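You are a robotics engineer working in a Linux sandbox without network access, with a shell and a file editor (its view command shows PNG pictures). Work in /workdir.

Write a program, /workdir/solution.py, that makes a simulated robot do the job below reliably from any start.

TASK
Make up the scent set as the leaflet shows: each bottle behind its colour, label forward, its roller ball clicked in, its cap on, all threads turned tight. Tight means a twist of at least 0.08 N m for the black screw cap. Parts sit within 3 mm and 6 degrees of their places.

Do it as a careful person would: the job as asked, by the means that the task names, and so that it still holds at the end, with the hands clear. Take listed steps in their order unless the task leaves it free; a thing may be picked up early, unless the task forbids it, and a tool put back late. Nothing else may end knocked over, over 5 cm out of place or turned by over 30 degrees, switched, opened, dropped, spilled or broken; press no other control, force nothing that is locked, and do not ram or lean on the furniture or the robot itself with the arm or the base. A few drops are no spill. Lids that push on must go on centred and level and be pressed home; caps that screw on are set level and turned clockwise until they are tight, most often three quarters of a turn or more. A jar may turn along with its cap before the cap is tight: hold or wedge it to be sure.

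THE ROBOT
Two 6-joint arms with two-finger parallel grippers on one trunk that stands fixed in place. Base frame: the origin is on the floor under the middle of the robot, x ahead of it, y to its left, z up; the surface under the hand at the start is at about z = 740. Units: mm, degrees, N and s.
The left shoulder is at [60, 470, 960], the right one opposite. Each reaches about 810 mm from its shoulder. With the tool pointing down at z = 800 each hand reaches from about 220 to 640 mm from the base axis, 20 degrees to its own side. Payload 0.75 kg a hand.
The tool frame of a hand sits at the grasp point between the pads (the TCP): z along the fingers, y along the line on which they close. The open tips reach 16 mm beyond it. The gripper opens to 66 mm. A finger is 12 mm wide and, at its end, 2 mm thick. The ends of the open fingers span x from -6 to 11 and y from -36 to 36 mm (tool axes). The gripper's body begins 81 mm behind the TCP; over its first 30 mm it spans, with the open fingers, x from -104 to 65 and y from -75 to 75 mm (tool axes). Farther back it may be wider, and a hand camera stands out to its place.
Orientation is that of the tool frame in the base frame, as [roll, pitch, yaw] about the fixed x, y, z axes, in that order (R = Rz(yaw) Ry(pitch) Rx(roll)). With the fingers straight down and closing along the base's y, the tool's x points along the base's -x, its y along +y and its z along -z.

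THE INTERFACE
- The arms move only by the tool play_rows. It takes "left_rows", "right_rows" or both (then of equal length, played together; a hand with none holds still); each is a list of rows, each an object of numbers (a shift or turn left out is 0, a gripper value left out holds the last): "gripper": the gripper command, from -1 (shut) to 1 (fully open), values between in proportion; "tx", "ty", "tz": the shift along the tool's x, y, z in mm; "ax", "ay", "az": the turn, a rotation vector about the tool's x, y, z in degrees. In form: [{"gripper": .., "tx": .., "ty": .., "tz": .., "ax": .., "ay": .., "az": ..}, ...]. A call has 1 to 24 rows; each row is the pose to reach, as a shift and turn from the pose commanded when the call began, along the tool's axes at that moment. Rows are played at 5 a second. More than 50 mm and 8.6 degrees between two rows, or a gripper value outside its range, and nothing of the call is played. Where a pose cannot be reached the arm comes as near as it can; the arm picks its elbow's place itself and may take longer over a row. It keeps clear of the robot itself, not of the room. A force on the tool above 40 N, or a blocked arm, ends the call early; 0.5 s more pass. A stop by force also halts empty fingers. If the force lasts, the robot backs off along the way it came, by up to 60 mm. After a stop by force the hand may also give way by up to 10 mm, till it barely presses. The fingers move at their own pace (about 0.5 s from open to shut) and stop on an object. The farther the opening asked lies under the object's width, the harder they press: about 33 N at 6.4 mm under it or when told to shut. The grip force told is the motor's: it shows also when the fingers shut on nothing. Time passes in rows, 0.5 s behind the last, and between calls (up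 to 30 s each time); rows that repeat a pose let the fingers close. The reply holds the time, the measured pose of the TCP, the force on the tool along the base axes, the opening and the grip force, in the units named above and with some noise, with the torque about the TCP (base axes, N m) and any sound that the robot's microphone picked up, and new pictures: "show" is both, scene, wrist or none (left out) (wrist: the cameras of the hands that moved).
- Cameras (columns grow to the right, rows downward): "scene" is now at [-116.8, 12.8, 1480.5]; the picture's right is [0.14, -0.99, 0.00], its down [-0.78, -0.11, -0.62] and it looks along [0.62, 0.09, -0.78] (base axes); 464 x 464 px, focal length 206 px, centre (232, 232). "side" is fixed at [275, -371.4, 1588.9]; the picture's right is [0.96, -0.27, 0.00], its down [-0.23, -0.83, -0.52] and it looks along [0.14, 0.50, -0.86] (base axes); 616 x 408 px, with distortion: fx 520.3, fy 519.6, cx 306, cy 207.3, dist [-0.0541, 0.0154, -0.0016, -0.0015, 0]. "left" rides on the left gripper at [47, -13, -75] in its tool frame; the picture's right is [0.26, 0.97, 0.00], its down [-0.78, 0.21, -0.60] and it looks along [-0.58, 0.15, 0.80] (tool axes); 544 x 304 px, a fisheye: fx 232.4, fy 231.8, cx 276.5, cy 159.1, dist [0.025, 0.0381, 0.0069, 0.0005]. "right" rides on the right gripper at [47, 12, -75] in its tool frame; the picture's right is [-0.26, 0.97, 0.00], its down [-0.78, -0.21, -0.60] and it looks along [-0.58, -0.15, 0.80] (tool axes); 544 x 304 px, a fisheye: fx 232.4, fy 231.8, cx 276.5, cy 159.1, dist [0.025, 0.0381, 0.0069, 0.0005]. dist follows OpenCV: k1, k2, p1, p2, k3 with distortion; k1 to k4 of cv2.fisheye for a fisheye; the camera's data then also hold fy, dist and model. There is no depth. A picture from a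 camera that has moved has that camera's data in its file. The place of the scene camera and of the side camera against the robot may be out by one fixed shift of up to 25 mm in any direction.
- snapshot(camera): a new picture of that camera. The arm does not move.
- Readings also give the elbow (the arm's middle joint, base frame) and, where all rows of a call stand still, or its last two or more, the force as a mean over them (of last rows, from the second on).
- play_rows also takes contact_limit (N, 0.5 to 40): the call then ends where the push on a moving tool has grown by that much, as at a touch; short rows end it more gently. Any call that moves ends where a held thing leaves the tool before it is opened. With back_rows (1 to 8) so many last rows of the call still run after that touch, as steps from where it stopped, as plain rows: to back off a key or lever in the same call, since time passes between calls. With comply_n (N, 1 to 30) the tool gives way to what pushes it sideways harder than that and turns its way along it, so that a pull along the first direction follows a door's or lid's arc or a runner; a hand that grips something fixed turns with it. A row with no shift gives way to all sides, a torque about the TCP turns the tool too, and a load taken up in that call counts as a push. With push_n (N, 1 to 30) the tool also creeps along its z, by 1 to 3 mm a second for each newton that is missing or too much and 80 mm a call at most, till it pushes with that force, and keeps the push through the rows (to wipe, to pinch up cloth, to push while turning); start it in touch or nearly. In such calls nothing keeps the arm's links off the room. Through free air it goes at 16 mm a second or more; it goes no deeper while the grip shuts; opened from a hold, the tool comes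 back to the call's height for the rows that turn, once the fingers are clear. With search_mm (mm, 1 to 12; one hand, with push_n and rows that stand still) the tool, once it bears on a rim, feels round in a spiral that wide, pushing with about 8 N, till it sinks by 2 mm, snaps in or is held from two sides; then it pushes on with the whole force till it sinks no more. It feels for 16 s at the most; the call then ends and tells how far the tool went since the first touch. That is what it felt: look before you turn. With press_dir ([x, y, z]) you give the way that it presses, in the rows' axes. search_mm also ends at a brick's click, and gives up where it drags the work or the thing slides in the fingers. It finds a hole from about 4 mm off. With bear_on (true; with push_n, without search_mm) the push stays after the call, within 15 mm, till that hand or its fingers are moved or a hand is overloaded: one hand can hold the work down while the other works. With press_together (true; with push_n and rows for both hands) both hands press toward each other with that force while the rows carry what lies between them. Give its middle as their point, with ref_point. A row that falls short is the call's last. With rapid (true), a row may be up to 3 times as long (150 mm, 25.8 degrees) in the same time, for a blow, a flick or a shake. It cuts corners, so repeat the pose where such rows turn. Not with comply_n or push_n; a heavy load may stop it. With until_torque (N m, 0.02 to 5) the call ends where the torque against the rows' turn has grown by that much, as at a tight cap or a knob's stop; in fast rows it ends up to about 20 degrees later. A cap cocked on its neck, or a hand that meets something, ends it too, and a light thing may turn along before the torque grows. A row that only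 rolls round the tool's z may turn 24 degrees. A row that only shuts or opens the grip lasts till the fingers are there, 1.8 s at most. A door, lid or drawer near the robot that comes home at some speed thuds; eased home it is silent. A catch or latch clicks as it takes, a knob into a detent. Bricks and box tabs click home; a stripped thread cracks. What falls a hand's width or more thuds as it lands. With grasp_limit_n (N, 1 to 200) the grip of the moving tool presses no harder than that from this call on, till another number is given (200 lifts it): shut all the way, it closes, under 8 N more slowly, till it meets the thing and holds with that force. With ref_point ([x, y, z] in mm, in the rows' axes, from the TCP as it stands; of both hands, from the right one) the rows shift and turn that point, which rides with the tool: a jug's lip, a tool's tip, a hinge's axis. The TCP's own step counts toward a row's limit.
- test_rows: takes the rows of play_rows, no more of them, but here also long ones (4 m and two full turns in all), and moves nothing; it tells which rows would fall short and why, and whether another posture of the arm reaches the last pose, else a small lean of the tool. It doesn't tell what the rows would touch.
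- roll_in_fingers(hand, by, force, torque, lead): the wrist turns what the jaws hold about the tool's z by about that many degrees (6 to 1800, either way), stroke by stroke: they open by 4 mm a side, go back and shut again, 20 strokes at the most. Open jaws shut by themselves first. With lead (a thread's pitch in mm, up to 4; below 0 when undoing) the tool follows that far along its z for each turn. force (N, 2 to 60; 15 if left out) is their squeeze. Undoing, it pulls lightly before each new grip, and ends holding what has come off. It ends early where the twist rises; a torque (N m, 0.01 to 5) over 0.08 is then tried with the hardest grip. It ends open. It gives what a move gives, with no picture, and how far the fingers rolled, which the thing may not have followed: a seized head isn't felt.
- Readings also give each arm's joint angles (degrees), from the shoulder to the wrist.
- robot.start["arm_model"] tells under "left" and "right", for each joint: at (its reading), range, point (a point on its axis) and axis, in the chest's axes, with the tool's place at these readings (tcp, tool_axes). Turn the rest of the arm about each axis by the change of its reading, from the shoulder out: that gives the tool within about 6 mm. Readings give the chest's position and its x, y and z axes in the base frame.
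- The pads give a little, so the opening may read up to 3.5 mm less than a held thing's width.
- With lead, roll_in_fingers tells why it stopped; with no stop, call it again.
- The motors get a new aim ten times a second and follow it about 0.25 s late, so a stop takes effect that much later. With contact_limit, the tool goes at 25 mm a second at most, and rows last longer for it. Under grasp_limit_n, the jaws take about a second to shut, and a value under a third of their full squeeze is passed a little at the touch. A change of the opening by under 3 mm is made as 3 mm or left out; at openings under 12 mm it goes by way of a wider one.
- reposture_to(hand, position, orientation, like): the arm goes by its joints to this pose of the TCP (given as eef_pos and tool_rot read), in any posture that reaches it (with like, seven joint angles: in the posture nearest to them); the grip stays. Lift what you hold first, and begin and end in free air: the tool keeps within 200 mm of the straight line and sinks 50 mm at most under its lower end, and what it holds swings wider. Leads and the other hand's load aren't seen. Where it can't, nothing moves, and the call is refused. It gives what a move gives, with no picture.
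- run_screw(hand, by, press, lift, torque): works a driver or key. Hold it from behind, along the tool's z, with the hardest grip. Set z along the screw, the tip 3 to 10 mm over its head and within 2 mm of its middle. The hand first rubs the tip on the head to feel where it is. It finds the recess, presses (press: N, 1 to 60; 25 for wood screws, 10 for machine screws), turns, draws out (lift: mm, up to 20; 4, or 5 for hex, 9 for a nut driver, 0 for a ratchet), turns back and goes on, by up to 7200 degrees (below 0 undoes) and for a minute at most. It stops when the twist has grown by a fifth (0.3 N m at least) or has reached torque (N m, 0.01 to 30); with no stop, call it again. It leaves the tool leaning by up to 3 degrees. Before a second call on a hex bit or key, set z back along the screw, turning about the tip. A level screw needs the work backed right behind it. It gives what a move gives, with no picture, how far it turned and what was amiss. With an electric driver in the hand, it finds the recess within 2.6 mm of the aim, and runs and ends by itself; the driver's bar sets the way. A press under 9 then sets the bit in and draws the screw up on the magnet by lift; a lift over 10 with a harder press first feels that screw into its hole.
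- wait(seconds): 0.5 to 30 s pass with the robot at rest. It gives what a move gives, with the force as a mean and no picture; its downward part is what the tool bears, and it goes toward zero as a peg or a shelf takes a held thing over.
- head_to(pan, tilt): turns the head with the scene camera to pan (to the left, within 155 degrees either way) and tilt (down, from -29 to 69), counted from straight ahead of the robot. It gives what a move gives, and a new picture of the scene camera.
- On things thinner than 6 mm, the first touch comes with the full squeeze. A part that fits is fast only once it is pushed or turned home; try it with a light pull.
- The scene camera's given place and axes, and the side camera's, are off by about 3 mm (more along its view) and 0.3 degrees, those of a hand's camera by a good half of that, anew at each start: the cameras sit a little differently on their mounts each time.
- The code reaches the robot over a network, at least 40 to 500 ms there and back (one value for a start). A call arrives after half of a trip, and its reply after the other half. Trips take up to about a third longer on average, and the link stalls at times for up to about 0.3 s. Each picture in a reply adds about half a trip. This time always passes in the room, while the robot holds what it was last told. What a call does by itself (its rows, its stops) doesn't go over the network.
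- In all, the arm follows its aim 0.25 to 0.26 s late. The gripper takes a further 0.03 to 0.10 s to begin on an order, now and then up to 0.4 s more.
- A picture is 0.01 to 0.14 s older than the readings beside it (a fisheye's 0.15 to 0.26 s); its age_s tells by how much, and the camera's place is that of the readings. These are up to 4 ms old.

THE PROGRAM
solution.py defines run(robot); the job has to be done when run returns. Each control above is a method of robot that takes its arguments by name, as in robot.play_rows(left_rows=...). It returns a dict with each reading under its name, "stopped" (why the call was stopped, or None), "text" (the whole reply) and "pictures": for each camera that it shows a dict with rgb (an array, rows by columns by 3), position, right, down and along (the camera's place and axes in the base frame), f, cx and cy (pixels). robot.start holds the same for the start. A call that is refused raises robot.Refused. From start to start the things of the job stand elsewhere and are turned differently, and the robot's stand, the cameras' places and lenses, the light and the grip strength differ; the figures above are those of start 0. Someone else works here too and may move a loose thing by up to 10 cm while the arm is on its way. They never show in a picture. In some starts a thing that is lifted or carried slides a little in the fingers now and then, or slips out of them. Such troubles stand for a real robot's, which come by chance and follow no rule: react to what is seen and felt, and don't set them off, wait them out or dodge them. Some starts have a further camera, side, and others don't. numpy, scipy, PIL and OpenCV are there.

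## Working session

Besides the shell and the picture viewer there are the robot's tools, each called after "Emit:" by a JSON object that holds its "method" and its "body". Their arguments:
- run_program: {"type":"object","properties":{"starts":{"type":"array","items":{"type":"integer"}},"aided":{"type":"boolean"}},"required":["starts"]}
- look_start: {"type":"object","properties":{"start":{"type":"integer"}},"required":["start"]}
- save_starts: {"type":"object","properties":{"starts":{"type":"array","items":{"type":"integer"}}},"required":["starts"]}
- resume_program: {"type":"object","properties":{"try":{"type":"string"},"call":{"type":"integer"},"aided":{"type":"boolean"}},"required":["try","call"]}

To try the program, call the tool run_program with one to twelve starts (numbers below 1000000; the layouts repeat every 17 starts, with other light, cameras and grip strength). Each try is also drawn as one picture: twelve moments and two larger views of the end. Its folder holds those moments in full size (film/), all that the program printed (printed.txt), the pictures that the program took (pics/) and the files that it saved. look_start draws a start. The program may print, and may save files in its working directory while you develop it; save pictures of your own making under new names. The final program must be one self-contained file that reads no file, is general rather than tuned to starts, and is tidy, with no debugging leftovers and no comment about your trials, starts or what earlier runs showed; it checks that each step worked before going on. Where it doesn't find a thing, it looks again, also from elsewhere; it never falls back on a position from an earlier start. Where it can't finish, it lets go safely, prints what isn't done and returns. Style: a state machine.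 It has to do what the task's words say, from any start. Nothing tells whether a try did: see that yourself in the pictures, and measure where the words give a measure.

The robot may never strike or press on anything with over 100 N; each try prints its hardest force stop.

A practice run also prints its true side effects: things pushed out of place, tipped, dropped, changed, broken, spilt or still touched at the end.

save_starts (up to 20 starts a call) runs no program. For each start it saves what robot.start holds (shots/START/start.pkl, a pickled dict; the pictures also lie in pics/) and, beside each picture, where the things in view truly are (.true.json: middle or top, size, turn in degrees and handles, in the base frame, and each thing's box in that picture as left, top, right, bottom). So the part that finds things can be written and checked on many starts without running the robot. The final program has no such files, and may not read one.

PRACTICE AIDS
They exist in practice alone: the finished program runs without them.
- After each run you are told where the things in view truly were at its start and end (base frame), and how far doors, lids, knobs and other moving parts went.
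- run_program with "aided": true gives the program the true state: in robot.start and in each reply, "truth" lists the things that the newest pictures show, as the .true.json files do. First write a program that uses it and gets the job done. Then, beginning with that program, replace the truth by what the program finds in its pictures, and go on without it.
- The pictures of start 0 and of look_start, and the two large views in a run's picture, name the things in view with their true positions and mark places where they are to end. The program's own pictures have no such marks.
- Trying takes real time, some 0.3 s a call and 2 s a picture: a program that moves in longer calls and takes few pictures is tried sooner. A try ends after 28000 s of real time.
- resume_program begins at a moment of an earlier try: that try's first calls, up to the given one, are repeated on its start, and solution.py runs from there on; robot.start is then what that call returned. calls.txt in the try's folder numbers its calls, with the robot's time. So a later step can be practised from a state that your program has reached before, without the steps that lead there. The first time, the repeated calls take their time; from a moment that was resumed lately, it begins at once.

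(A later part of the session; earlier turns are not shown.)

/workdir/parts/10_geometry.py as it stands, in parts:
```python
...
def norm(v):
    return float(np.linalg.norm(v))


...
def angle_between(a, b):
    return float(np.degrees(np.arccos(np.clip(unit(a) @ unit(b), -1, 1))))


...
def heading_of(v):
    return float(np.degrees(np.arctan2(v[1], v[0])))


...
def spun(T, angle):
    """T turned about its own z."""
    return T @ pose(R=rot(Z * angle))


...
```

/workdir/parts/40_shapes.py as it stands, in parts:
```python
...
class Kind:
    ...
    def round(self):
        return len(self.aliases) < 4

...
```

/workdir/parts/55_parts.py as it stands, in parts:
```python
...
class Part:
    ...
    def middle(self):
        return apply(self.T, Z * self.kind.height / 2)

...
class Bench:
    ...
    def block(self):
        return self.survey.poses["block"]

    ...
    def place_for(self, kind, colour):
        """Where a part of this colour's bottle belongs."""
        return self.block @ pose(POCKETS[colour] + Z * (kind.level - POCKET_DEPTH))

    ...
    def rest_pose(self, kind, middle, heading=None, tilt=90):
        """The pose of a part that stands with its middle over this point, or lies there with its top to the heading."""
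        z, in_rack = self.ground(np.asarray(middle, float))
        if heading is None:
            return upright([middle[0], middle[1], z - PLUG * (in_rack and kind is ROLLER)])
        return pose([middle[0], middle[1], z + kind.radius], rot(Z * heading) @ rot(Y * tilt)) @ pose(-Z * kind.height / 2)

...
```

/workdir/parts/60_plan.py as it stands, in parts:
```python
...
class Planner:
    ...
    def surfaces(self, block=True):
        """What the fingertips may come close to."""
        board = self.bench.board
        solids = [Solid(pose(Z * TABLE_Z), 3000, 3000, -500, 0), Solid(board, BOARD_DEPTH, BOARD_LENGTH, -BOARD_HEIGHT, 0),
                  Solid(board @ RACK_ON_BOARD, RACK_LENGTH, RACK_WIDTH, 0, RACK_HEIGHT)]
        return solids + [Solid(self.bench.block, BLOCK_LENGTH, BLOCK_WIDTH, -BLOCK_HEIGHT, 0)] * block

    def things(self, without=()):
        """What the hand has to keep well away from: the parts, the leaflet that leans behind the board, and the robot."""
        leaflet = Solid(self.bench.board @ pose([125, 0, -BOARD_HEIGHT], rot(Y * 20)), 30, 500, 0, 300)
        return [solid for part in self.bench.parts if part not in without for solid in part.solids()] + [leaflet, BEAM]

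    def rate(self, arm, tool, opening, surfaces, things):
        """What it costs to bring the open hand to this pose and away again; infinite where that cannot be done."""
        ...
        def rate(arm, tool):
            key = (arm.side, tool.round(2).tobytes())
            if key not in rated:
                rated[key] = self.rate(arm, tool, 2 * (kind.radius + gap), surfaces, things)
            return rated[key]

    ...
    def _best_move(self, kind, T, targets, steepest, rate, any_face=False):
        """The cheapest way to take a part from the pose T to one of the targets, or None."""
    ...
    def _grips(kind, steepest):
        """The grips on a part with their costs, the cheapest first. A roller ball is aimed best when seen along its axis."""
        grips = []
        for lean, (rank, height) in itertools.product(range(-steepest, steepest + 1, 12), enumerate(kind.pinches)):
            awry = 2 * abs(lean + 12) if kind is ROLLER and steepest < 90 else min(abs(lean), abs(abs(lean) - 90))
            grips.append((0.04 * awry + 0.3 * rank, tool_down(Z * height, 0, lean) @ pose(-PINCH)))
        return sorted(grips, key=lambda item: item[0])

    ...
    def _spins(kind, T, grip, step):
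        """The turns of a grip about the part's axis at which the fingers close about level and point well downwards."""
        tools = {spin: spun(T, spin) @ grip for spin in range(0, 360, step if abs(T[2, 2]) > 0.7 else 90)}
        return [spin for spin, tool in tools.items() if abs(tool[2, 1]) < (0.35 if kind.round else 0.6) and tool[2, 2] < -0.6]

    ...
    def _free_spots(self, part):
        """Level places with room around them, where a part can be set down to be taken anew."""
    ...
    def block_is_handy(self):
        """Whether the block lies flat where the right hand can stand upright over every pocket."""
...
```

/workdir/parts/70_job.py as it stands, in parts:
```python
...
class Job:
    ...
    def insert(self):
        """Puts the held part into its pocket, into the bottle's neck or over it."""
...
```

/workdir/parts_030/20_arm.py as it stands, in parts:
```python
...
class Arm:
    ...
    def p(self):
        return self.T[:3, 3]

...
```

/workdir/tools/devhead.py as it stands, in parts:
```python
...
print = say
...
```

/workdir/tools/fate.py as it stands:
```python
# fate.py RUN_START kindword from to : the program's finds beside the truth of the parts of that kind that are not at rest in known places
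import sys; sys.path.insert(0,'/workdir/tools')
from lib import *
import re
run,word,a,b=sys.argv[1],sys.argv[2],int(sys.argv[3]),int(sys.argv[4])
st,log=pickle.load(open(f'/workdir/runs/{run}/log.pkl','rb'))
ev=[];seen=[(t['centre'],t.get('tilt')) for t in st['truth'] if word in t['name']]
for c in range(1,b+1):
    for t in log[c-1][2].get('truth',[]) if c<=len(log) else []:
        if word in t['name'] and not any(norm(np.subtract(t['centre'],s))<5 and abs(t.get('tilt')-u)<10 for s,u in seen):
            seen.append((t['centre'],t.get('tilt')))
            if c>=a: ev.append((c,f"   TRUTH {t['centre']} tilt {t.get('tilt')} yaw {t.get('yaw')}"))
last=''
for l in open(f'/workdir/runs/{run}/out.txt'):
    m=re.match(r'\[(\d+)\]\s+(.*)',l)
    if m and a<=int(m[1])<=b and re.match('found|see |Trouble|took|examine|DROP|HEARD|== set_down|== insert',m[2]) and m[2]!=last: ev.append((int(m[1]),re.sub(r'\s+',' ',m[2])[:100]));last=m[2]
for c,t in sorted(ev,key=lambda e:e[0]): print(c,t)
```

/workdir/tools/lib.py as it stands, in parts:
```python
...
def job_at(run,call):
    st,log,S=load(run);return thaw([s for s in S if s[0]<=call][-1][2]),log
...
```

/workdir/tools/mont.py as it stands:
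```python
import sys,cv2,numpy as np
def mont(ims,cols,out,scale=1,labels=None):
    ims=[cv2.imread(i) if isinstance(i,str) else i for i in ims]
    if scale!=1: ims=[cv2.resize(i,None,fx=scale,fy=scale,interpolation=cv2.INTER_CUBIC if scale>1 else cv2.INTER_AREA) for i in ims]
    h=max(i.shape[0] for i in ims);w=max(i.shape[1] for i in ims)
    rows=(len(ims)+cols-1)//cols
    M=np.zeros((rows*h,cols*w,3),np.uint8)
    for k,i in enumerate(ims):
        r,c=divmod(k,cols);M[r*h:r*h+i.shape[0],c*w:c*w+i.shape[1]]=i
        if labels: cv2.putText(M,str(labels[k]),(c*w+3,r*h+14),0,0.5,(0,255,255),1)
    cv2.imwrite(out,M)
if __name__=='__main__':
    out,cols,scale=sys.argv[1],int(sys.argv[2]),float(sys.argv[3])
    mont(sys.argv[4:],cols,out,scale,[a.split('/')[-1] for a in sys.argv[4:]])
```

Emit:
{"method": "run_program", "body": {"starts": [210,211,212,213,214,215,216], "aided": true}}

```text
start 210: the program ran to its end; ended at 1402 s after 748 calls; force stops 0; side effects: none; picture: runs/031_start210/film.png
truly, at the start (base frame, mm): marble tester block middle [462.0, 129.0, 770.0], turned 72.0 degrees; pink scent bottle middle [407.0, 361.0, 790.0], turned -91.0 degrees; green scent bottle middle [504.0, 297.0, 790.0], turned -79.0 degrees; purple scent bottle middle [415.0, 287.0, 790.0], turned -75.0 degrees; orange scent bottle middle [496.0, 371.0, 790.0], turned -88.0 degrees; roller ball middle [432.0, -68.0, 768.0], turned -84.0 degrees; black screw cap middle [431.0, -153.0, 765.0], turned -122.0 degrees; roller ball middle [476.0, -64.0, 768.0], turned -84.0 degrees; black screw cap middle [484.0, -159.0, 765.0], turned 80.0 degrees; roller ball middle [520.0, -59.0, 768.0], turned -84.0 degrees; black screw cap middle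 [530.0, -123.0, 769.0], turned -84.0 degrees; roller ball middle [564.0, -54.0, 768.0], turned -84.0 degrees; black screw cap middle [581.0, -130.0, 769.0], turned -84.0 degrees; blue work board middle [479.0, 118.0, 752.0], turned -84.0 degrees; scent set leaflet middle [706.0, 162.0, 873.0], turned -89.0 degrees
truly, at the end (base frame, mm): marble tester block middle [279.0, -22.0, 757.0], turned 91.0 degrees; pink scent bottle middle [272.0, -105.0, 788.0], turned 89.0 degrees; green scent bottle middle [271.0, -50.0, 788.0], turned 89.0 degrees; purple scent bottle middle [270.0, 5.0, 787.0], turned 88.0 degrees; orange scent bottle middle [269.0, 60.0, 787.0], turned 90.0 degrees; roller ball middle [272.0, -105.0, 829.0], turned 158.0 degrees; black screw cap middle [271.0, -50.0, 829.0], turned -106.0 degrees; roller ball middle [269.0, 60.0, 829.0], turned -94.0 degrees; black screw cap middle [272.0, -105.0, 829.0], turned -107.0 degrees; roller ball middle [271.0, -50.0, 829.0], turned 129.0 degrees; black screw cap middle [270.0, 5.0, 829.0], turned 139.0 degrees; roller ball middle [270.0, 5.0, 829.0], turned -128.0 degrees; black screw cap middle [269.0, 60.0, 829.0], turned 141.0 degrees; towel middle [610.0, 571.0, 766.0], its own corners [[626.0, 479.0, 743.0], [672.0, 572.0, 743.0], [650.0, 688.0, 743.0], [566.0, 488.0, 773.0]], 20% lying open; blue work board middle [478.0, 117.0, 752.0], turned -84.0 degrees

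start 211: the program ran to its end; ended at 1273 s after 728 calls; force stops 0; side effects: none; picture: runs/031_start211/film.png
truly, at the start (base frame, mm): marble tester block middle [436.0, 141.0, 767.0], turned -60.0 degrees; pink scent bottle middle [486.0, 367.0, 790.0], turned -95.0 degrees; green scent bottle middle [578.0, 295.0, 790.0], turned -83.0 degrees; purple scent bottle middle [488.0, 292.0, 790.0], turned -79.0 degrees; orange scent bottle middle [590.0, 353.0, 790.0], turned -12.0 degrees; roller ball middle [479.0, -64.0, 768.0], turned -88.0 degrees; black screw cap middle [472.0, -129.0, 769.0], turned -88.0 degrees; roller ball middle [523.0, -62.0, 768.0], turned -88.0 degrees; black screw cap middle [523.0, -139.0, 769.0], turned -88.0 degrees; roller ball middle [567.0, -61.0, 768.0], turned -88.0 degrees; black screw cap middle [572.0, -126.0, 769.0], turned -88.0 degrees; roller ball middle [611.0, -59.0, 768.0], turned -88.0 degrees; black screw cap middle [623.0, -136.0, 769.0], turned -88.0 degrees; blue work board middle [539.0, 118.0, 752.0], turned -88.0 degrees; scent set leaflet middle [763.0, 165.0, 873.0], turned -93.0 degrees
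truly, at the end (base frame, mm): marble tester block middle [270.0, -20.0, 757.0], turned -87.0 degrees; pink scent bottle middle [275.0, 63.0, 787.0], turned -90.0 degrees; green scent bottle middle [278.0, 8.0, 787.0], turned -90.0 degrees; purple scent bottle middle [280.0, -47.0, 787.0], turned -90.0 degrees; orange scent bottle middle [283.0, -102.0, 787.0], turned -90.0 degrees; roller ball middle [275.0, 63.0, 829.0], turned -14.0 degrees; black screw cap middle [278.0, 8.0, 829.0], turned 154.0 degrees; roller ball middle [278.0, 8.0, 829.0], turned 22.0 degrees; black screw cap middle [275.0, 63.0, 829.0], turned -134.0 degrees; roller ball middle [283.0, -102.0, 829.0], turned -119.0 degrees; black screw cap middle [283.0, -102.0, 829.0], turned -149.0 degrees; roller ball middle [280.0, -47.0, 829.0], turned 35.0 degrees; black screw cap middle [280.0, -47.0, 829.0], turned 151.0 degrees

start 212: the program ran to its end; ended at 1379 s after 690 calls; force stops 0; side effects: none; picture: runs/031_start212/film.png
truly, at the start (base frame, mm): marble tester block middle [445.0, 128.0, 769.0], turned -163.0 degrees; pink scent bottle middle [419.0, 330.0, 790.0], turned -93.0 degrees; green scent bottle middle [514.0, 242.0, 790.0], turned 88.0 degrees; purple scent bottle middle [425.0, 255.0, 790.0], turned -77.0 degrees; orange scent bottle middle [489.0, 345.0, 790.0], turned -26.0 degrees; roller ball middle [432.0, -100.0, 768.0], turned -86.0 degrees; black screw cap middle [428.0, -166.0, 769.0], turned -86.0 degrees; roller ball middle [475.0, -97.0, 768.0], turned -86.0 degrees; black screw cap middle [478.0, -174.0, 769.0], turned -86.0 degrees; roller ball middle [519.0, -94.0, 768.0], turned -86.0 degrees; black screw cap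 middle [527.0, -158.0, 769.0], turned -86.0 degrees; roller ball middle [563.0, -90.0, 768.0], turned -86.0 degrees; black screw cap middle [578.0, -166.0, 769.0], turned -86.0 degrees; blue work board middle [484.0, 84.0, 752.0], turned -86.0 degrees
truly, at the end (base frame, mm): marble tester block middle [268.0, -19.0, 757.0], turned -96.0 degrees; pink scent bottle middle [286.0, 62.0, 787.0], turned -98.0 degrees; green scent bottle middle [280.0, 7.0, 787.0], turned -98.0 degrees; purple scent bottle middle [274.0, -47.0, 787.0], turned -98.0 degrees; orange scent bottle middle [268.0, -102.0, 787.0], turned -99.0 degrees; roller ball middle [286.0, 62.0, 829.0], turned 10.0 degrees; black screw cap middle [286.0, 62.0, 829.0], turned 138.0 degrees; roller ball middle [268.0, -102.0, 829.0], turned -132.0 degrees; black screw cap middle [280.0, 7.0, 829.0], turned 160.0 degrees; roller ball middle [280.0, 7.0, 829.0], turned 22.0 degrees; black screw cap middle [274.0, -47.0, 829.0], turned 130.0 degrees; roller ball middle [274.0, -47.0, 829.0], turned 66.0 degrees; black screw cap middle [268.0, -102.0, 829.0], turned 140.0 degrees; towel middle [629.0, 533.0, 766.0], its own corners [[642.0, 441.0, 743.0], [691.0, 532.0, 743.0], [673.0, 649.0, 743.0], [582.0, 451.0, 773.0]], 20% lying open

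start 213: the program ran to its end; ended at 1065 s after 539 calls; force stops 0; side effects: none; picture: runs/031_start213/film.png
truly, at the start (base frame, mm): marble tester block middle [422.0, 7.0, 769.0], turned -5.0 degrees; pink scent bottle middle [381.0, 345.0, 790.0], turned -91.0 degrees; green scent bottle middle [478.0, 280.0, 790.0], turned -79.0 degrees; purple scent bottle middle [389.0, 271.0, 790.0], turned -75.0 degrees; orange scent bottle middle [469.0, 370.0, 790.0], turned -116.0 degrees; roller ball middle [403.0, -84.0, 768.0], turned -84.0 degrees; black screw cap middle [383.0, -155.0, 765.0], turned -171.0 degrees; roller ball middle [447.0, -80.0, 768.0], turned -84.0 degrees; black screw cap middle [452.0, -157.0, 769.0], turned -84.0 degrees; roller ball middle [491.0, -76.0, 768.0], turned -84.0 degrees; black screw cap middle [501.0, -140.0, 769.0], turned -84.0 degrees; roller ball middle [535.0, -71.0, 768.0], turned -84.0 degrees; black screw cap middle [552.0, -147.0, 769.0], turned -84.0 degrees; blue work board middle [451.0, 101.0, 752.0], turned -84.0 degrees
truly, at the end (base frame, mm): marble tester block middle [276.0, -14.0, 757.0], turned 79.0 degrees; pink scent bottle middle [251.0, -93.0, 787.0], turned 76.0 degrees; green scent bottle middle [262.0, -39.0, 787.0], turned 76.0 degrees; purple scent bottle middle [273.0, 15.0, 787.0], turned 76.0 degrees; orange scent bottle middle [284.0, 68.0, 788.0], turned 78.0 degrees; roller ball middle [251.0, -93.0, 829.0], turned 170.0 degrees; black screw cap middle [251.0, -93.0, 829.0], turned -90.0 degrees; roller ball middle [262.0, -39.0, 829.0], turned 162.0 degrees; black screw cap middle [262.0, -39.0, 829.0], turned 66.0 degrees; roller ball middle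 [462.0, -47.0, 761.0], turned 150.0 degrees; black screw cap middle [273.0, 15.0, 829.0], turned 143.0 degrees; roller ball middle [273.0, 15.0, 829.0], turned -129.0 degrees; black screw cap middle [550.0, -147.0, 769.0], turned -84.0 degrees; towel middle [586.0, 553.0, 766.0], its own corners [[601.0, 461.0, 743.0], [648.0, 554.0, 743.0], [627.0, 670.0, 743.0], [541.0, 471.0, 773.0]], 20% lying open; blue work board middle [450.0, 101.0, 752.0], turned -84.0 degrees

start 214: the program ran to its end; ended at 1418 s after 801 calls; force stops 0; side effects: none; picture: runs/031_start214/film.png
truly, at the start (base frame, mm): marble tester block middle [469.0, 46.0, 769.0], turned -163.0 degrees; pink scent bottle middle [471.0, 305.0, 790.0], turned -100.0 degrees; green scent bottle middle [538.0, 225.0, 790.0], turned -162.0 degrees; purple scent bottle middle [467.0, 230.0, 790.0], turned -84.0 degrees; orange scent bottle middle [544.0, 319.0, 790.0], turned -75.0 degrees; roller ball middle [425.0, -123.0, 768.0], turned -93.0 degrees; black screw cap middle [412.0, -187.0, 769.0], turned -93.0 degrees; roller ball middle [469.0, -126.0, 768.0], turned -93.0 degrees; black screw cap middle [462.0, -202.0, 769.0], turned -93.0 degrees; roller ball middle [513.0, -128.0, 768.0], turned -93.0 degrees; black screw cap middle [520.0, -205.0, 765.0], turned -153.0 degrees; roller ball middle [557.0, -131.0, 768.0], turned -93.0 degrees; black screw cap middle [561.0, -208.0, 769.0], turned -93.0 degrees; blue work board middle [502.0, 53.0, 752.0], turned -93.0 degrees; scent set leaflet middle [722.0, 33.0, 873.0], turned -94.0 degrees
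truly, at the end (base frame, mm): marble tester block middle [268.0, -19.0, 757.0], turned -90.0 degrees; pink scent bottle middle [278.0, 63.0, 787.0], turned -93.0 degrees; green scent bottle middle [277.0, 8.0, 787.0], turned -93.0 degrees; purple scent bottle middle [277.0, -47.0, 787.0], turned -92.0 degrees; orange scent bottle middle [277.0, -102.0, 788.0], turned -89.0 degrees; roller ball middle [425.0, -123.0, 768.0], turned -93.0 degrees; black screw cap middle [277.0, 8.0, 829.0], turned -4.0 degrees; roller ball middle [278.0, 63.0, 829.0], turned 143.0 degrees; black screw cap middle [278.0, 63.0, 829.0], turned 93.0 degrees; roller ball middle [277.0, 8.0, 829.0], turned 176.0 degrees; black screw cap middle [277.0, -47.0, 829.0], turned -125.0 degrees; roller ball middle [277.0, -47.0, 829.0], turned 174.0 degrees; black screw cap middle [273.0, 186.0, 753.0], turned -21.0 degrees; yellow t-shirt middle [695.0, -425.0, 778.0], its own corners (two of the hem, then the upper outer ends) [[778.0, -421.0, 745.0], [706.0, -429.0, 745.0], [657.0, -320.0, 745.0], [749.0, -502.0, 745.0]], the middle of its top edge [612.0, -395.0, 747.0], 20% lying open; white washing tub middle [700.0, -415.0, 775.0], turned 87.0 degrees; towel middle [706.0, 478.0, 766.0], its own corners [[707.0, 385.0, 743.0], [768.0, 469.0, 743.0], [765.0, 587.0, 743.0], [649.0, 403.0, 773.0]], 20% lying open

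start 215: the program ran to its end; ended at 1049 s after 588 calls; force stops 0; side effects: none; picture: runs/031_start215/film.png
truly, at the start (base frame, mm): marble tester block middle [459.0, -47.0, 769.0], turned 15.0 degrees; pink scent bottle middle [466.0, 251.0, 790.0], turned -102.0 degrees; green scent bottle middle [548.0, 168.0, 790.0], turned -90.0 degrees; purple scent bottle middle [459.0, 176.0, 790.0], turned -86.0 degrees; orange scent bottle middle [545.0, 261.0, 790.0], turned 103.0 degrees; roller ball middle [404.0, -175.0, 768.0], turned -95.0 degrees; black screw cap middle [389.0, -239.0, 769.0], turned -95.0 degrees; roller ball middle [448.0, -179.0, 768.0], turned -95.0 degrees; black screw cap middle [438.0, -256.0, 769.0], turned -95.0 degrees; roller ball middle [492.0, -184.0, 768.0], turned -95.0 degrees; black screw cap middle [489.0, -249.0, 769.0], turned -95.0 degrees; roller ball middle [536.0, -188.0, 768.0], turned -95.0 degrees; black screw cap middle [537.0, -265.0, 769.0], turned -95.0 degrees; blue work board middle [487.0, -2.0, 752.0], turned -95.0 degrees; scent set leaflet middle [718.0, -52.0, 873.0], turned -91.0 degrees
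truly, at the end (base frame, mm): marble tester block middle [266.0, -22.0, 757.0], turned 80.0 degrees; pink scent bottle middle [243.0, -102.0, 787.0], turned 77.0 degrees; green scent bottle middle [253.0, -48.0, 787.0], turned 78.0 degrees; purple scent bottle middle [262.0, 6.0, 787.0], turned 77.0 degrees; orange scent bottle middle [272.0, 61.0, 787.0], turned 77.0 degrees; roller ball middle [243.0, -102.0, 829.0], turned -34.0 degrees; black screw cap middle [243.0, -102.0, 829.0], turned 138.0 degrees; roller ball middle [253.0, -48.0, 829.0], turned -33.0 degrees; black screw cap middle [253.0, -48.0, 829.0], turned 148.0 degrees; roller ball middle [262.0, 6.0, 829.0], turned -96.0 degrees; black screw cap middle [262.0, 6.0, 829.0], turned 161.0 degrees; roller ball middle [272.0, 61.0, 829.0], turned -8.0 degrees; black screw cap middle [272.0, 61.0, 829.0], turned 178.0 degrees; yellow t-shirt middle [663.0, -486.0, 778.0], its own corners (two of the hem, then the upper outer ends) [[746.0, -486.0, 745.0], [674.0, -491.0, 745.0], [629.0, -380.0, 745.0], [714.0, -565.0, 745.0]], the middle of its top edge [581.0, -454.0, 747.0], 20% lying open; white washing tub middle [668.0, -477.0, 775.0], turned 85.0 degrees; towel middle [707.0, 415.0, 766.0], its own corners [[704.0, 322.0, 743.0], [768.0, 404.0, 743.0], [770.0, 522.0, 743.0], [647.0, 343.0, 773.0]], 20% lying open

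start 216: the program ran to its end; ended at 1344 s after 708 calls; force stops 0; side effects: none; picture: runs/031_start216/film.png
truly, at the start (base frame, mm): marble tester block middle [433.0, 111.0, 769.0], turned 26.0 degrees; pink scent bottle middle [443.0, 380.0, 790.0], turned -98.0 degrees; green scent bottle middle [516.0, 311.0, 790.0], turned 108.0 degrees; purple scent bottle middle [443.0, 305.0, 790.0], turned -82.0 degrees; orange scent bottle middle [533.0, 380.0, 790.0], turned -95.0 degrees; roller ball middle [418.0, -49.0, 768.0], turned -91.0 degrees; black screw cap middle [409.0, -114.0, 769.0], turned -91.0 degrees; roller ball middle [462.0, -50.0, 768.0], turned -91.0 degrees; black screw cap middle [459.0, -127.0, 769.0], turned -91.0 degrees; roller ball middle [506.0, -50.0, 768.0], turned -91.0 degrees; black screw cap middle [509.0, -115.0, 769.0], turned -91.0 degrees; roller ball middle [550.0, -51.0, 768.0], turned -91.0 degrees; black screw cap middle [558.0, -128.0, 769.0], turned -91.0 degrees; blue work board middle [486.0, 130.0, 752.0], turned -91.0 degrees
truly, at the end (base frame, mm): marble tester block middle [251.0, -19.0, 757.0], turned 92.0 degrees; pink scent bottle middle [245.0, -102.0, 787.0], turned 90.0 degrees; green scent bottle middle [243.0, -47.0, 787.0], turned 90.0 degrees; purple scent bottle middle [241.0, 8.0, 787.0], turned 90.0 degrees; orange scent bottle middle [238.0, 62.0, 788.0], turned 92.0 degrees; roller ball middle [245.0, -102.0, 829.0], turned 148.0 degrees; black screw cap middle [241.0, 8.0, 829.0], turned 105.0 degrees; roller ball middle [152.0, 719.0, 750.0], turned 15.0 degrees; black screw cap middle [245.0, -102.0, 829.0], turned 48.0 degrees; roller ball middle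 [243.0, -47.0, 829.0], turned 134.0 degrees; black screw cap middle [243.0, -47.0, 829.0], turned 134.0 degrees; roller ball middle [241.0, 8.0, 829.0], turned -142.0 degrees; black screw cap middle [555.0, -129.0, 769.0], turned -91.0 degrees; towel middle [669.0, 564.0, 766.0], its own corners [[674.0, 472.0, 743.0], [731.0, 558.0, 743.0], [723.0, 676.0, 743.0], [616.0, 487.0, 773.0]], 20% lying open; blue work board middle [484.0, 129.0, 752.0], turned -91.0 degrees; yellow t-shirt middle [703.0, -337.0, 778.0], its own corners (two of the hem, then the upper outer ends) [[785.0, -330.0, 745.0], [714.0, -341.0, 745.0], [660.0, -234.0, 745.0], [760.0, -412.0, 745.0]], the middle of its top edge [618.0, -312.0, 747.0], 20% lying open
```

```bash
cd /workdir; for d in runs/031_*; do echo "== $d"; grep -E "DROPPING|Trouble|not where|Not done|Error" $d/out.txt | grep -v "test drop" | cut -c1-110 | awk '!s[substr($0,index($0," "))]++' | head -14; done
```

```text
== runs/031_start210
[39] The cap is not where it was.
[70] DROPPING cap [ 465.4  -155.2   787.48]
[218] DROPPING green bottle [380.01  48.91 790.11]
[223] The green bottle is not where it was.
[355] DROPPING roller ball [338.43 -38.94 827.13]
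[360] The roller ball is not where it was.
== runs/031_start211
[92] DROPPING pink bottle [422.22 200.92 848.77]
[97] The pink bottle is not where it was.
[246] Trouble in insert: the roller ball does not go into its place
[284] DROPPING roller ball [511.34 -49.89 785.54]
[289] The roller ball is not where it was.
[578] DROPPING cap [481.14 -82.65 811.25]
[583] The cap is not where it was.
== runs/031_start212
[86] DROPPING pink bottle [394.22 215.75 840.82]
[91] The pink bottle is not where it was.
[138] Trouble in insert: the left arm fell short: stopped in row 7 (left hand): the held thing left the tool; 
[141] The green bottle is not where it was.
[282] DROPPING roller ball [431.94 -73.91 794.39]
[287] The roller ball is not where it was.
[368] Trouble in insert: the block is not where it was
[598] DROPPING cap [ 496.93 -134.86  806.24]
[603] The cap is not where it was.
== runs/031_start213
[131] DROPPING green bottle [284.82 -22.91 793.13]
[266] DROPPING roller ball [471.2 -61.9 786.6]
[271] The roller ball is not where it was.
[313] Trouble in fetch: the roller ball cannot be taken in a grip that will do
[383] DROPPING cap [356.66 -79.69 830.11]
[388] The cap is not where it was.
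[539] Not done for the orange bottle: clicking its roller ball in, screwing its cap tight.
== runs/031_start214
[93] DROPPING roller ball [454.69 -62.68 778.37]
[98] The roller ball is not where it was.
[238] Trouble in fetch: the cap cannot be taken in a grip that will do
[350] DROPPING purple bottle [455.73 186.36 815.36]
[355] The purple bottle is not where it was.
[477] The cap is not where it was.
[477] Trouble in fetch: the roller ball cannot be taken in a grip that will do
[492] DROPPING cap [279.28  68.19 856.34]
[528] Trouble in insert: the cap does not go into its place
[801] Not done for the orange bottle: clicking its roller ball in, screwing its cap tight.
== runs/031_start215
[149] DROPPING purple bottle [301.99  20.13 792.86]
[270] DROPPING roller ball [ 489.97 -118.3   797.45]
[275] The roller ball is not where it was.
[323] Trouble in insert: the roller ball does not go into its place
[354] DROPPING cap [ 383.94 -225.73  788.47]
[359] The cap is not where it was.
== runs/031_start216
[165] DROPPING orange bottle [515.97 297.01 783.96]
[170] The orange bottle is not where it was.
[226] DROPPING roller ball [378.31 -42.39 808.7 ]
[231] The roller ball is not where it was.
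[368] Trouble in fetch: the roller ball cannot be taken in a grip that will do
[390] The cap is not where it was.
[409] DROPPING cap [ 291.47 -103.86  854.41]
[708] Not done for the orange bottle: clicking its roller ball in, screwing its cap tight.
```

```bash
cd /workdir; python3 tools/fate.py 031_start213 roller 266 314 | cut -c1-110 | head -12; echo; python3 tools/fate.py 031_start214 "roller" 90 250 | cut -c1-110 | head -50; echo;  python3 tools/fate.py 031_start216 roller 226 370 | cut -c1-110 | grep -v "insert\|snap\|took\|see " | head -30
```

```text
266 DROPPING roller ball [471.2 -61.9 786.6]
268 Trouble in insert: test drop
274    TRUTH [462.0, -47.0, 761.0] tilt 90 yaw 150.0
278 found roller ball [465. -45.96 760.04] 90 [0.]
280 see roller ball 1.0 [-3.05 0.35 -0.08 0. -0. -0. ]
283 took roller ball right 14.4 [-4.55 -0.08 26.45] [-4.69 -0. 25.79]
284 == insert purple t=478 real 881 cpu 32
286    TRUTH [259.0, 16.0, 867.0] tilt 1 yaw -126.0
288    TRUTH [276.0, 16.0, 840.0] tilt 0 yaw -126.0
302    TRUTH [274.0, 15.0, 830.0] tilt 0 yaw -126.0
309 HEARD snap
313 Trouble in fetch: the roller ball cannot be taken in a grip that will do

91 took roller ball right 14.5 [ 4.79 0.01 26.8 ] [ 3.91 -0. 26.69]
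92 == set_down None t=175 real 281 cpu 31
93 DROPPING roller ball [454.69 -62.68 778.37]
95 Trouble in set_down: test drop
100    TRUTH [471.0, -75.0, 761.0] tilt 90 yaw -138.0
104 found roller ball [471.7 -80.74 760.6 ] 90 [0.]
106 see roller ball 0.97 [-1.3 -0.22 -0.19 -0.02 -0.02 1.42]
110 took roller ball right 14.5 [-13.31 -0.04 14.3 ] [-12.92 0. 14.46]
111 == set_down None t=212 real 342 cpu 39
113    TRUTH [432.0, -62.0, 785.0] tilt 89 yaw 92.0
115    TRUTH [432.0, -62.0, 766.0] tilt 89 yaw 93.0
122    TRUTH [431.0, -63.0, 761.0] tilt 90 yaw 91.0
122 see roller ball 0.97 [-1.72 2.12 -0.26 0. -0. 0.81]
125 took roller ball right 14.5 [11.51 0.05 22.79] [11.4 0. 22.37]
126 == set_down None t=241 real 398 cpu 41
138    TRUTH [476.0, -62.0, 765.0] tilt 0 yaw 58.0
138 see roller ball 1.0 [ 1.74 1.74 -0.03 0. -0. -0. ]
141 took roller ball right 14.3 [ 6.09 0.13 27.35] [ 3.91 0. 26.69]
142 == set_down None t=269 real 458 cpu 45
144    TRUTH [432.0, -61.0, 795.0] tilt 0 yaw 59.0
146    TRUTH [432.0, -62.0, 770.0] tilt 1 yaw 58.0
152    TRUTH [433.0, -61.0, 765.0] tilt 0 yaw 59.0
152 see roller ball 1.0 [ 1.49 0.31 -0.04 0. -0. -0. ]
156 took roller ball right 14.3 [ 4.67 -0.01 26.47] [ 3.91 0. 26.69]
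157 == set_down None t=290 real 504 cpu 48
167 see roller ball 1.0 [ 0.41 0.26 -0.03 0. -0. -0. ]
170 took roller ball right 14.3 [ 6.09 0.06 27.16] [ 3.91 0. 26.69]
171 == set_down None t=309 real 545 cpu 52
173    TRUTH [430.0, -61.0, 790.0] tilt 0 yaw 59.0
181 see roller ball 1.0 [ 0.55 -0.39 0.12 0. -0. -0. ]
184 took roller ball right 14.3 [ 3.96 0.01 26.86] [ 3.91 0. 26.69]
185 == set_down None t=328 real 588 cpu 55
195 see roller ball 1.0 [ 0.33 1.28 -0.09 -0. -0. -0. ]
198 took roller ball right 14.3 [ 5.15 0.01 26.6 ] [ 3.91 0. 26.69]
199 == set_down None t=347 real 629 cpu 58
209 see roller ball 1.0 [-0.07 -0.13 0.07 0. -0. -0. ]
212 took roller ball right 14.3 [ 4.3 -0.06 25.99] [ 3.91 0. 26.69]
213 == set_down None t=366 real 673 cpu 61
223 see cap 1.0 [-2.29 1.4 1.38 0. -0. -0. ]
226 took cap right 23.4 [10.7 -0.01 27.12] [11.58 -0. 27.56]
227 == set_down None t=396 real 734 cpu 72
238 Trouble in fetch: the cap cannot be taken in a grip that will do

226 DROPPING roller ball [378.31 -42.39 808.7 ]
234    TRUTH [345.0, -22.0, 750.0] tilt 130 yaw -2.0
236    TRUTH [343.0, -15.0, 750.0] tilt 130 yaw -2.0
238    TRUTH [341.0, -8.0, 750.0] tilt 130 yaw -2.0
241    TRUTH [335.0, 17.0, 750.0] tilt 130 yaw -2.0
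243    TRUTH [333.0, 24.0, 750.0] tilt 130 yaw -2.0
245    TRUTH [332.0, 31.0, 750.0] tilt 130 yaw -2.0
248    TRUTH [328.0, 47.0, 750.0] tilt 130 yaw -2.0
250    TRUTH [326.0, 54.0, 750.0] tilt 130 yaw -2.0
252    TRUTH [324.0, 61.0, 750.0] tilt 130 yaw -2.0
252 found roller ball [330.45 54.44 748.32] 90 [0.]
255    TRUTH [318.0, 85.0, 750.0] tilt 130 yaw -2.0
259    TRUTH [315.0, 97.0, 750.0] tilt 130 yaw -2.0
264    TRUTH [310.0, 120.0, 750.0] tilt 130 yaw -2.0
266    TRUTH [308.0, 128.0, 750.0] tilt 130 yaw -2.0
268    TRUTH [306.0, 133.0, 750.0] tilt 130 yaw -2.0
268 found roller ball [319.95 121.12 755.46] 138 [0.]
270    TRUTH [305.0, 141.0, 750.0] tilt 130 yaw -2.0
279    TRUTH [299.0, 161.0, 750.0] tilt 130 yaw -2.0
279    TRUTH [247.0, -40.0, 871.0] tilt 2 yaw 136.0
281    TRUTH [245.0, -46.0, 845.0] tilt 1 yaw 136.0
289    TRUTH [295.0, 178.0, 750.0] tilt 130 yaw -2.0
289    TRUTH [243.0, -47.0, 829.0] tilt 0 yaw 136.0
291    TRUTH [293.0, 186.0, 750.0] tilt 130 yaw -2.0
302    TRUTH [287.0, 211.0, 750.0] tilt 130 yaw -2.0
302    TRUTH [227.0, 13.0, 872.0] tilt 1 yaw -135.0
304    TRUTH [243.0, 6.0, 841.0] tilt 1 yaw -135.0
312    TRUTH [281.0, 234.0, 750.0] tilt 130 yaw -2.0
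312    TRUTH [240.0, 8.0, 830.0] tilt 0 yaw -139.0
323    TRUTH [277.0, 253.0, 750.0] tilt 130 yaw -2.0
```

```bash
cd /workdir; python3 - <<'EOF' | head -50
import sys; sys.path.insert(0,'/workdir/tools')
from lib import *
for run,c in (('031_start213',313),('031_start214',85),('031_start214',150),('031_start214',238),('031_start214',790)):
    job,log=job_at(run,c);p=job.part;P=job.planner
    print(run,c,job.state,job.kind.name,p.kind.name,p.middle,round(p.tilt),round(heading_of(p.T[:3,2])),p.sure,p.snags)
    print('  loose',[(o.kind.name[:3],*o.middle[:2].round().astype(int).tolist(),round(o.tilt)) for o in job.bench.loose if o.kind.round])
    print('  spots',[s[:2].round().tolist() for s in P._free_spots(p)])
    S,T=P.surfaces(),P.things([p]);rate=lambda arm,tool:P.rate(arm,tool,2*p.kind.radius+12,S,T)
    print('  grips',sorted({(arm.side[0],round(angle_between(g[:3,2],-Z))) for (b,g) in P._grips(p.kind,144) for arm in job.arms for s in P._spins(p.kind,p.T,g,15) if rate(arm,spun(p.T,s)@g)<np.inf}))
EOF
```

```text
031_start213 313 recover roller ball roller ball [465.   -45.96 760.04] 90 61 True 0
  loose [('cap', 455, -157, 0), ('cap', 504, -140, 0), ('cap', 556, -146, 0), ('cap', 287, -231, 0), ('rol', 465, -46, 90)]
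  spots [[446.0, -19.0], [401.0, -24.0], [441.0, 21.0], [397.0, 16.0], [437.0, 61.0], [392.0, 56.0], [290.0, 170.0], [433.0, 100.0]]
  grips [('r', 96), ('r', 108), ('r', 120)]
031_start214 85 set_down roller ball roller ball [ 510.94 -134.38  767.39] 0 109 True 0
  loose [('cap', 560, -215, 0), ('cap', 460, -208, 0), ('cap', 518, -211, 90), ('rol', 556, -137, 0), ('rol', 425, -127, 161), ('rol', 289, -230, 0), ('cap', 289, -300, 0)]
  spots [[475.0, -70.0], [430.0, -67.0], [290.0, 170.0], [250.0, 170.0], [489.0, 129.0], [444.0, 133.0], [290.0, 240.0], [492.0, 169.0]]
  grips [('r', 0), ('r', 12), ('r', 24), ('r', 36), ('r', 48)]
031_start214 150 fetch roller ball roller ball [ 424.51 -126.91  768.79] 161 52 True 0
  loose [('cap', 560, -215, 0), ('cap', 460, -208, 0), ('cap', 518, -211, 90), ('rol', 556, -137, 0), ('rol', 425, -127, 161), ('rol', 289, -230, 0), ('cap', 289, -300, 0), ('rol', 431, -66, 0)]
  spots [[290.0, 170.0], [250.0, 170.0], [290.0, 240.0], [250.0, 240.0], [444.0, 133.0], [489.0, 129.0], [447.0, 173.0], [492.0, 169.0]]
  grips []
031_start214 238 recover cap cap [ 518.22 -211.02  763.38] 90 118 True 0
  loose [('cap', 460, -208, 0), ('cap', 518, -211, 90), ('rol', 556, -137, 0), ('rol', 425, -127, 161), ('rol', 289, -230, 0), ('cap', 289, -300, 0), ('rol', 475, -68, 0), ('cap', 289, 172, 0)]
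  spots [[489.0, 129.0], [444.0, 133.0], [290.0, 240.0], [250.0, 240.0], [492.0, 169.0], [447.0, 173.0]]
  grips [('r', 72), ('r', 84), ('r', 96), ('r', 108), ('r', 120), ('r', 132)]
031_start214 790 screw_cap cap cap [275.29 -49.31 831.53] 1 14 True 1
  loose [('rol', 422, -127, 161)]
  spots [[290.0, -230.0], [250.0, -230.0], [290.0, 170.0], [250.0, 170.0], [290.0, -300.0], [250.0, -300.0], [290.0, 240.0], [250.0, 240.0]]
  grips [('l', 0), ('l', 12), ('l', 24), ('l', 36), ('l', 48), ('r', 0), ('r', 12), ('r', 24), ('r', 36), ('r', 48)]
```

```bash
cd /workdir; python3 - <<'EOF' | head -50
import sys; sys.path.insert(0,'/workdir/tools')
from lib import *
job,log=job_at('031_start213',313);p=job.part;P=job.planner;B=job.bench;kind=p.kind
goal=B.place_for(kind,job.colour);print(job.colour,goal[:3,3],B.block[:3,3],P.block_is_handy(),[norm((goal[:3,3]-a.shoulder)[:2]) for a in job.arms],job.visits['slide_block'],[a.offsets for a in job.arms])
S,T=P.surfaces(),P.things([p]+B.stacks[job.colour]);rate=lambda arm,tool:P.rate(arm,tool,2*p.kind.radius+12,S,T)
def grips(X_): return sorted({(arm.side[0],round(angle_between(g[:3,2],-Z))) for (b,g) in P._grips(p.kind,144) for arm in job.arms for s in P._spins(p.kind,X_,g,15) if rate(arm,spun(X_,s)@g)<np.inf})
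print('goal',grips(goal))
for spot in P._free_spots(p):
    st=B.rest_pose(kind,spot);ly=[B.rest_pose(kind,spot,h) for h in range(0,360,45)]
    print(spot.round(),bool(P._best_move(kind,st,[goal],48,rate)),max(grips(st),key=lambda g:g[1]),''.join('01'[bool(P._best_move(kind,L,[st],144,rate))] for L in ly),''.join('01'[bool(P._best_move(kind,p.T,[L],144,rate,True))] for L in ly))
EOF
```

```text
orange [284.37  67.97 816.84] [277.84 -14.64 773.62] True [460.3981861194674, 582.8868391821869] 1 [array([-0.97,  0.05, -0.27,  1.47,  1.18, -0.34]), array([ 1.98,  0.19,  0.17, -4.85, -2.  , -2.4 ])]
goal [('l', 0), ('l', 12), ('l', 24), ('l', 36), ('l', 48), ('r', 0), ('r', 12), ('r', 24), ('r', 36), ('r', 48)]
[446. -19. 752.] True ('l', 48) 00000000 11110000
[401. -24. 752.] True ('l', 48) 00000000 10111110
[441.  21. 752.] True ('l', 48) 00000000 10100000
[397.  16. 752.] True ('l', 48) 00000010 00110000
[437.  61. 752.] True ('l', 48) 00000000 00100000
[392.  56. 752.] True ('l', 48) 00000000 00100000
[290. 170. 740.] True ('l', 48) 00000000 00000000
[433. 100. 752.] True ('l', 48) 00000010 01000000
```

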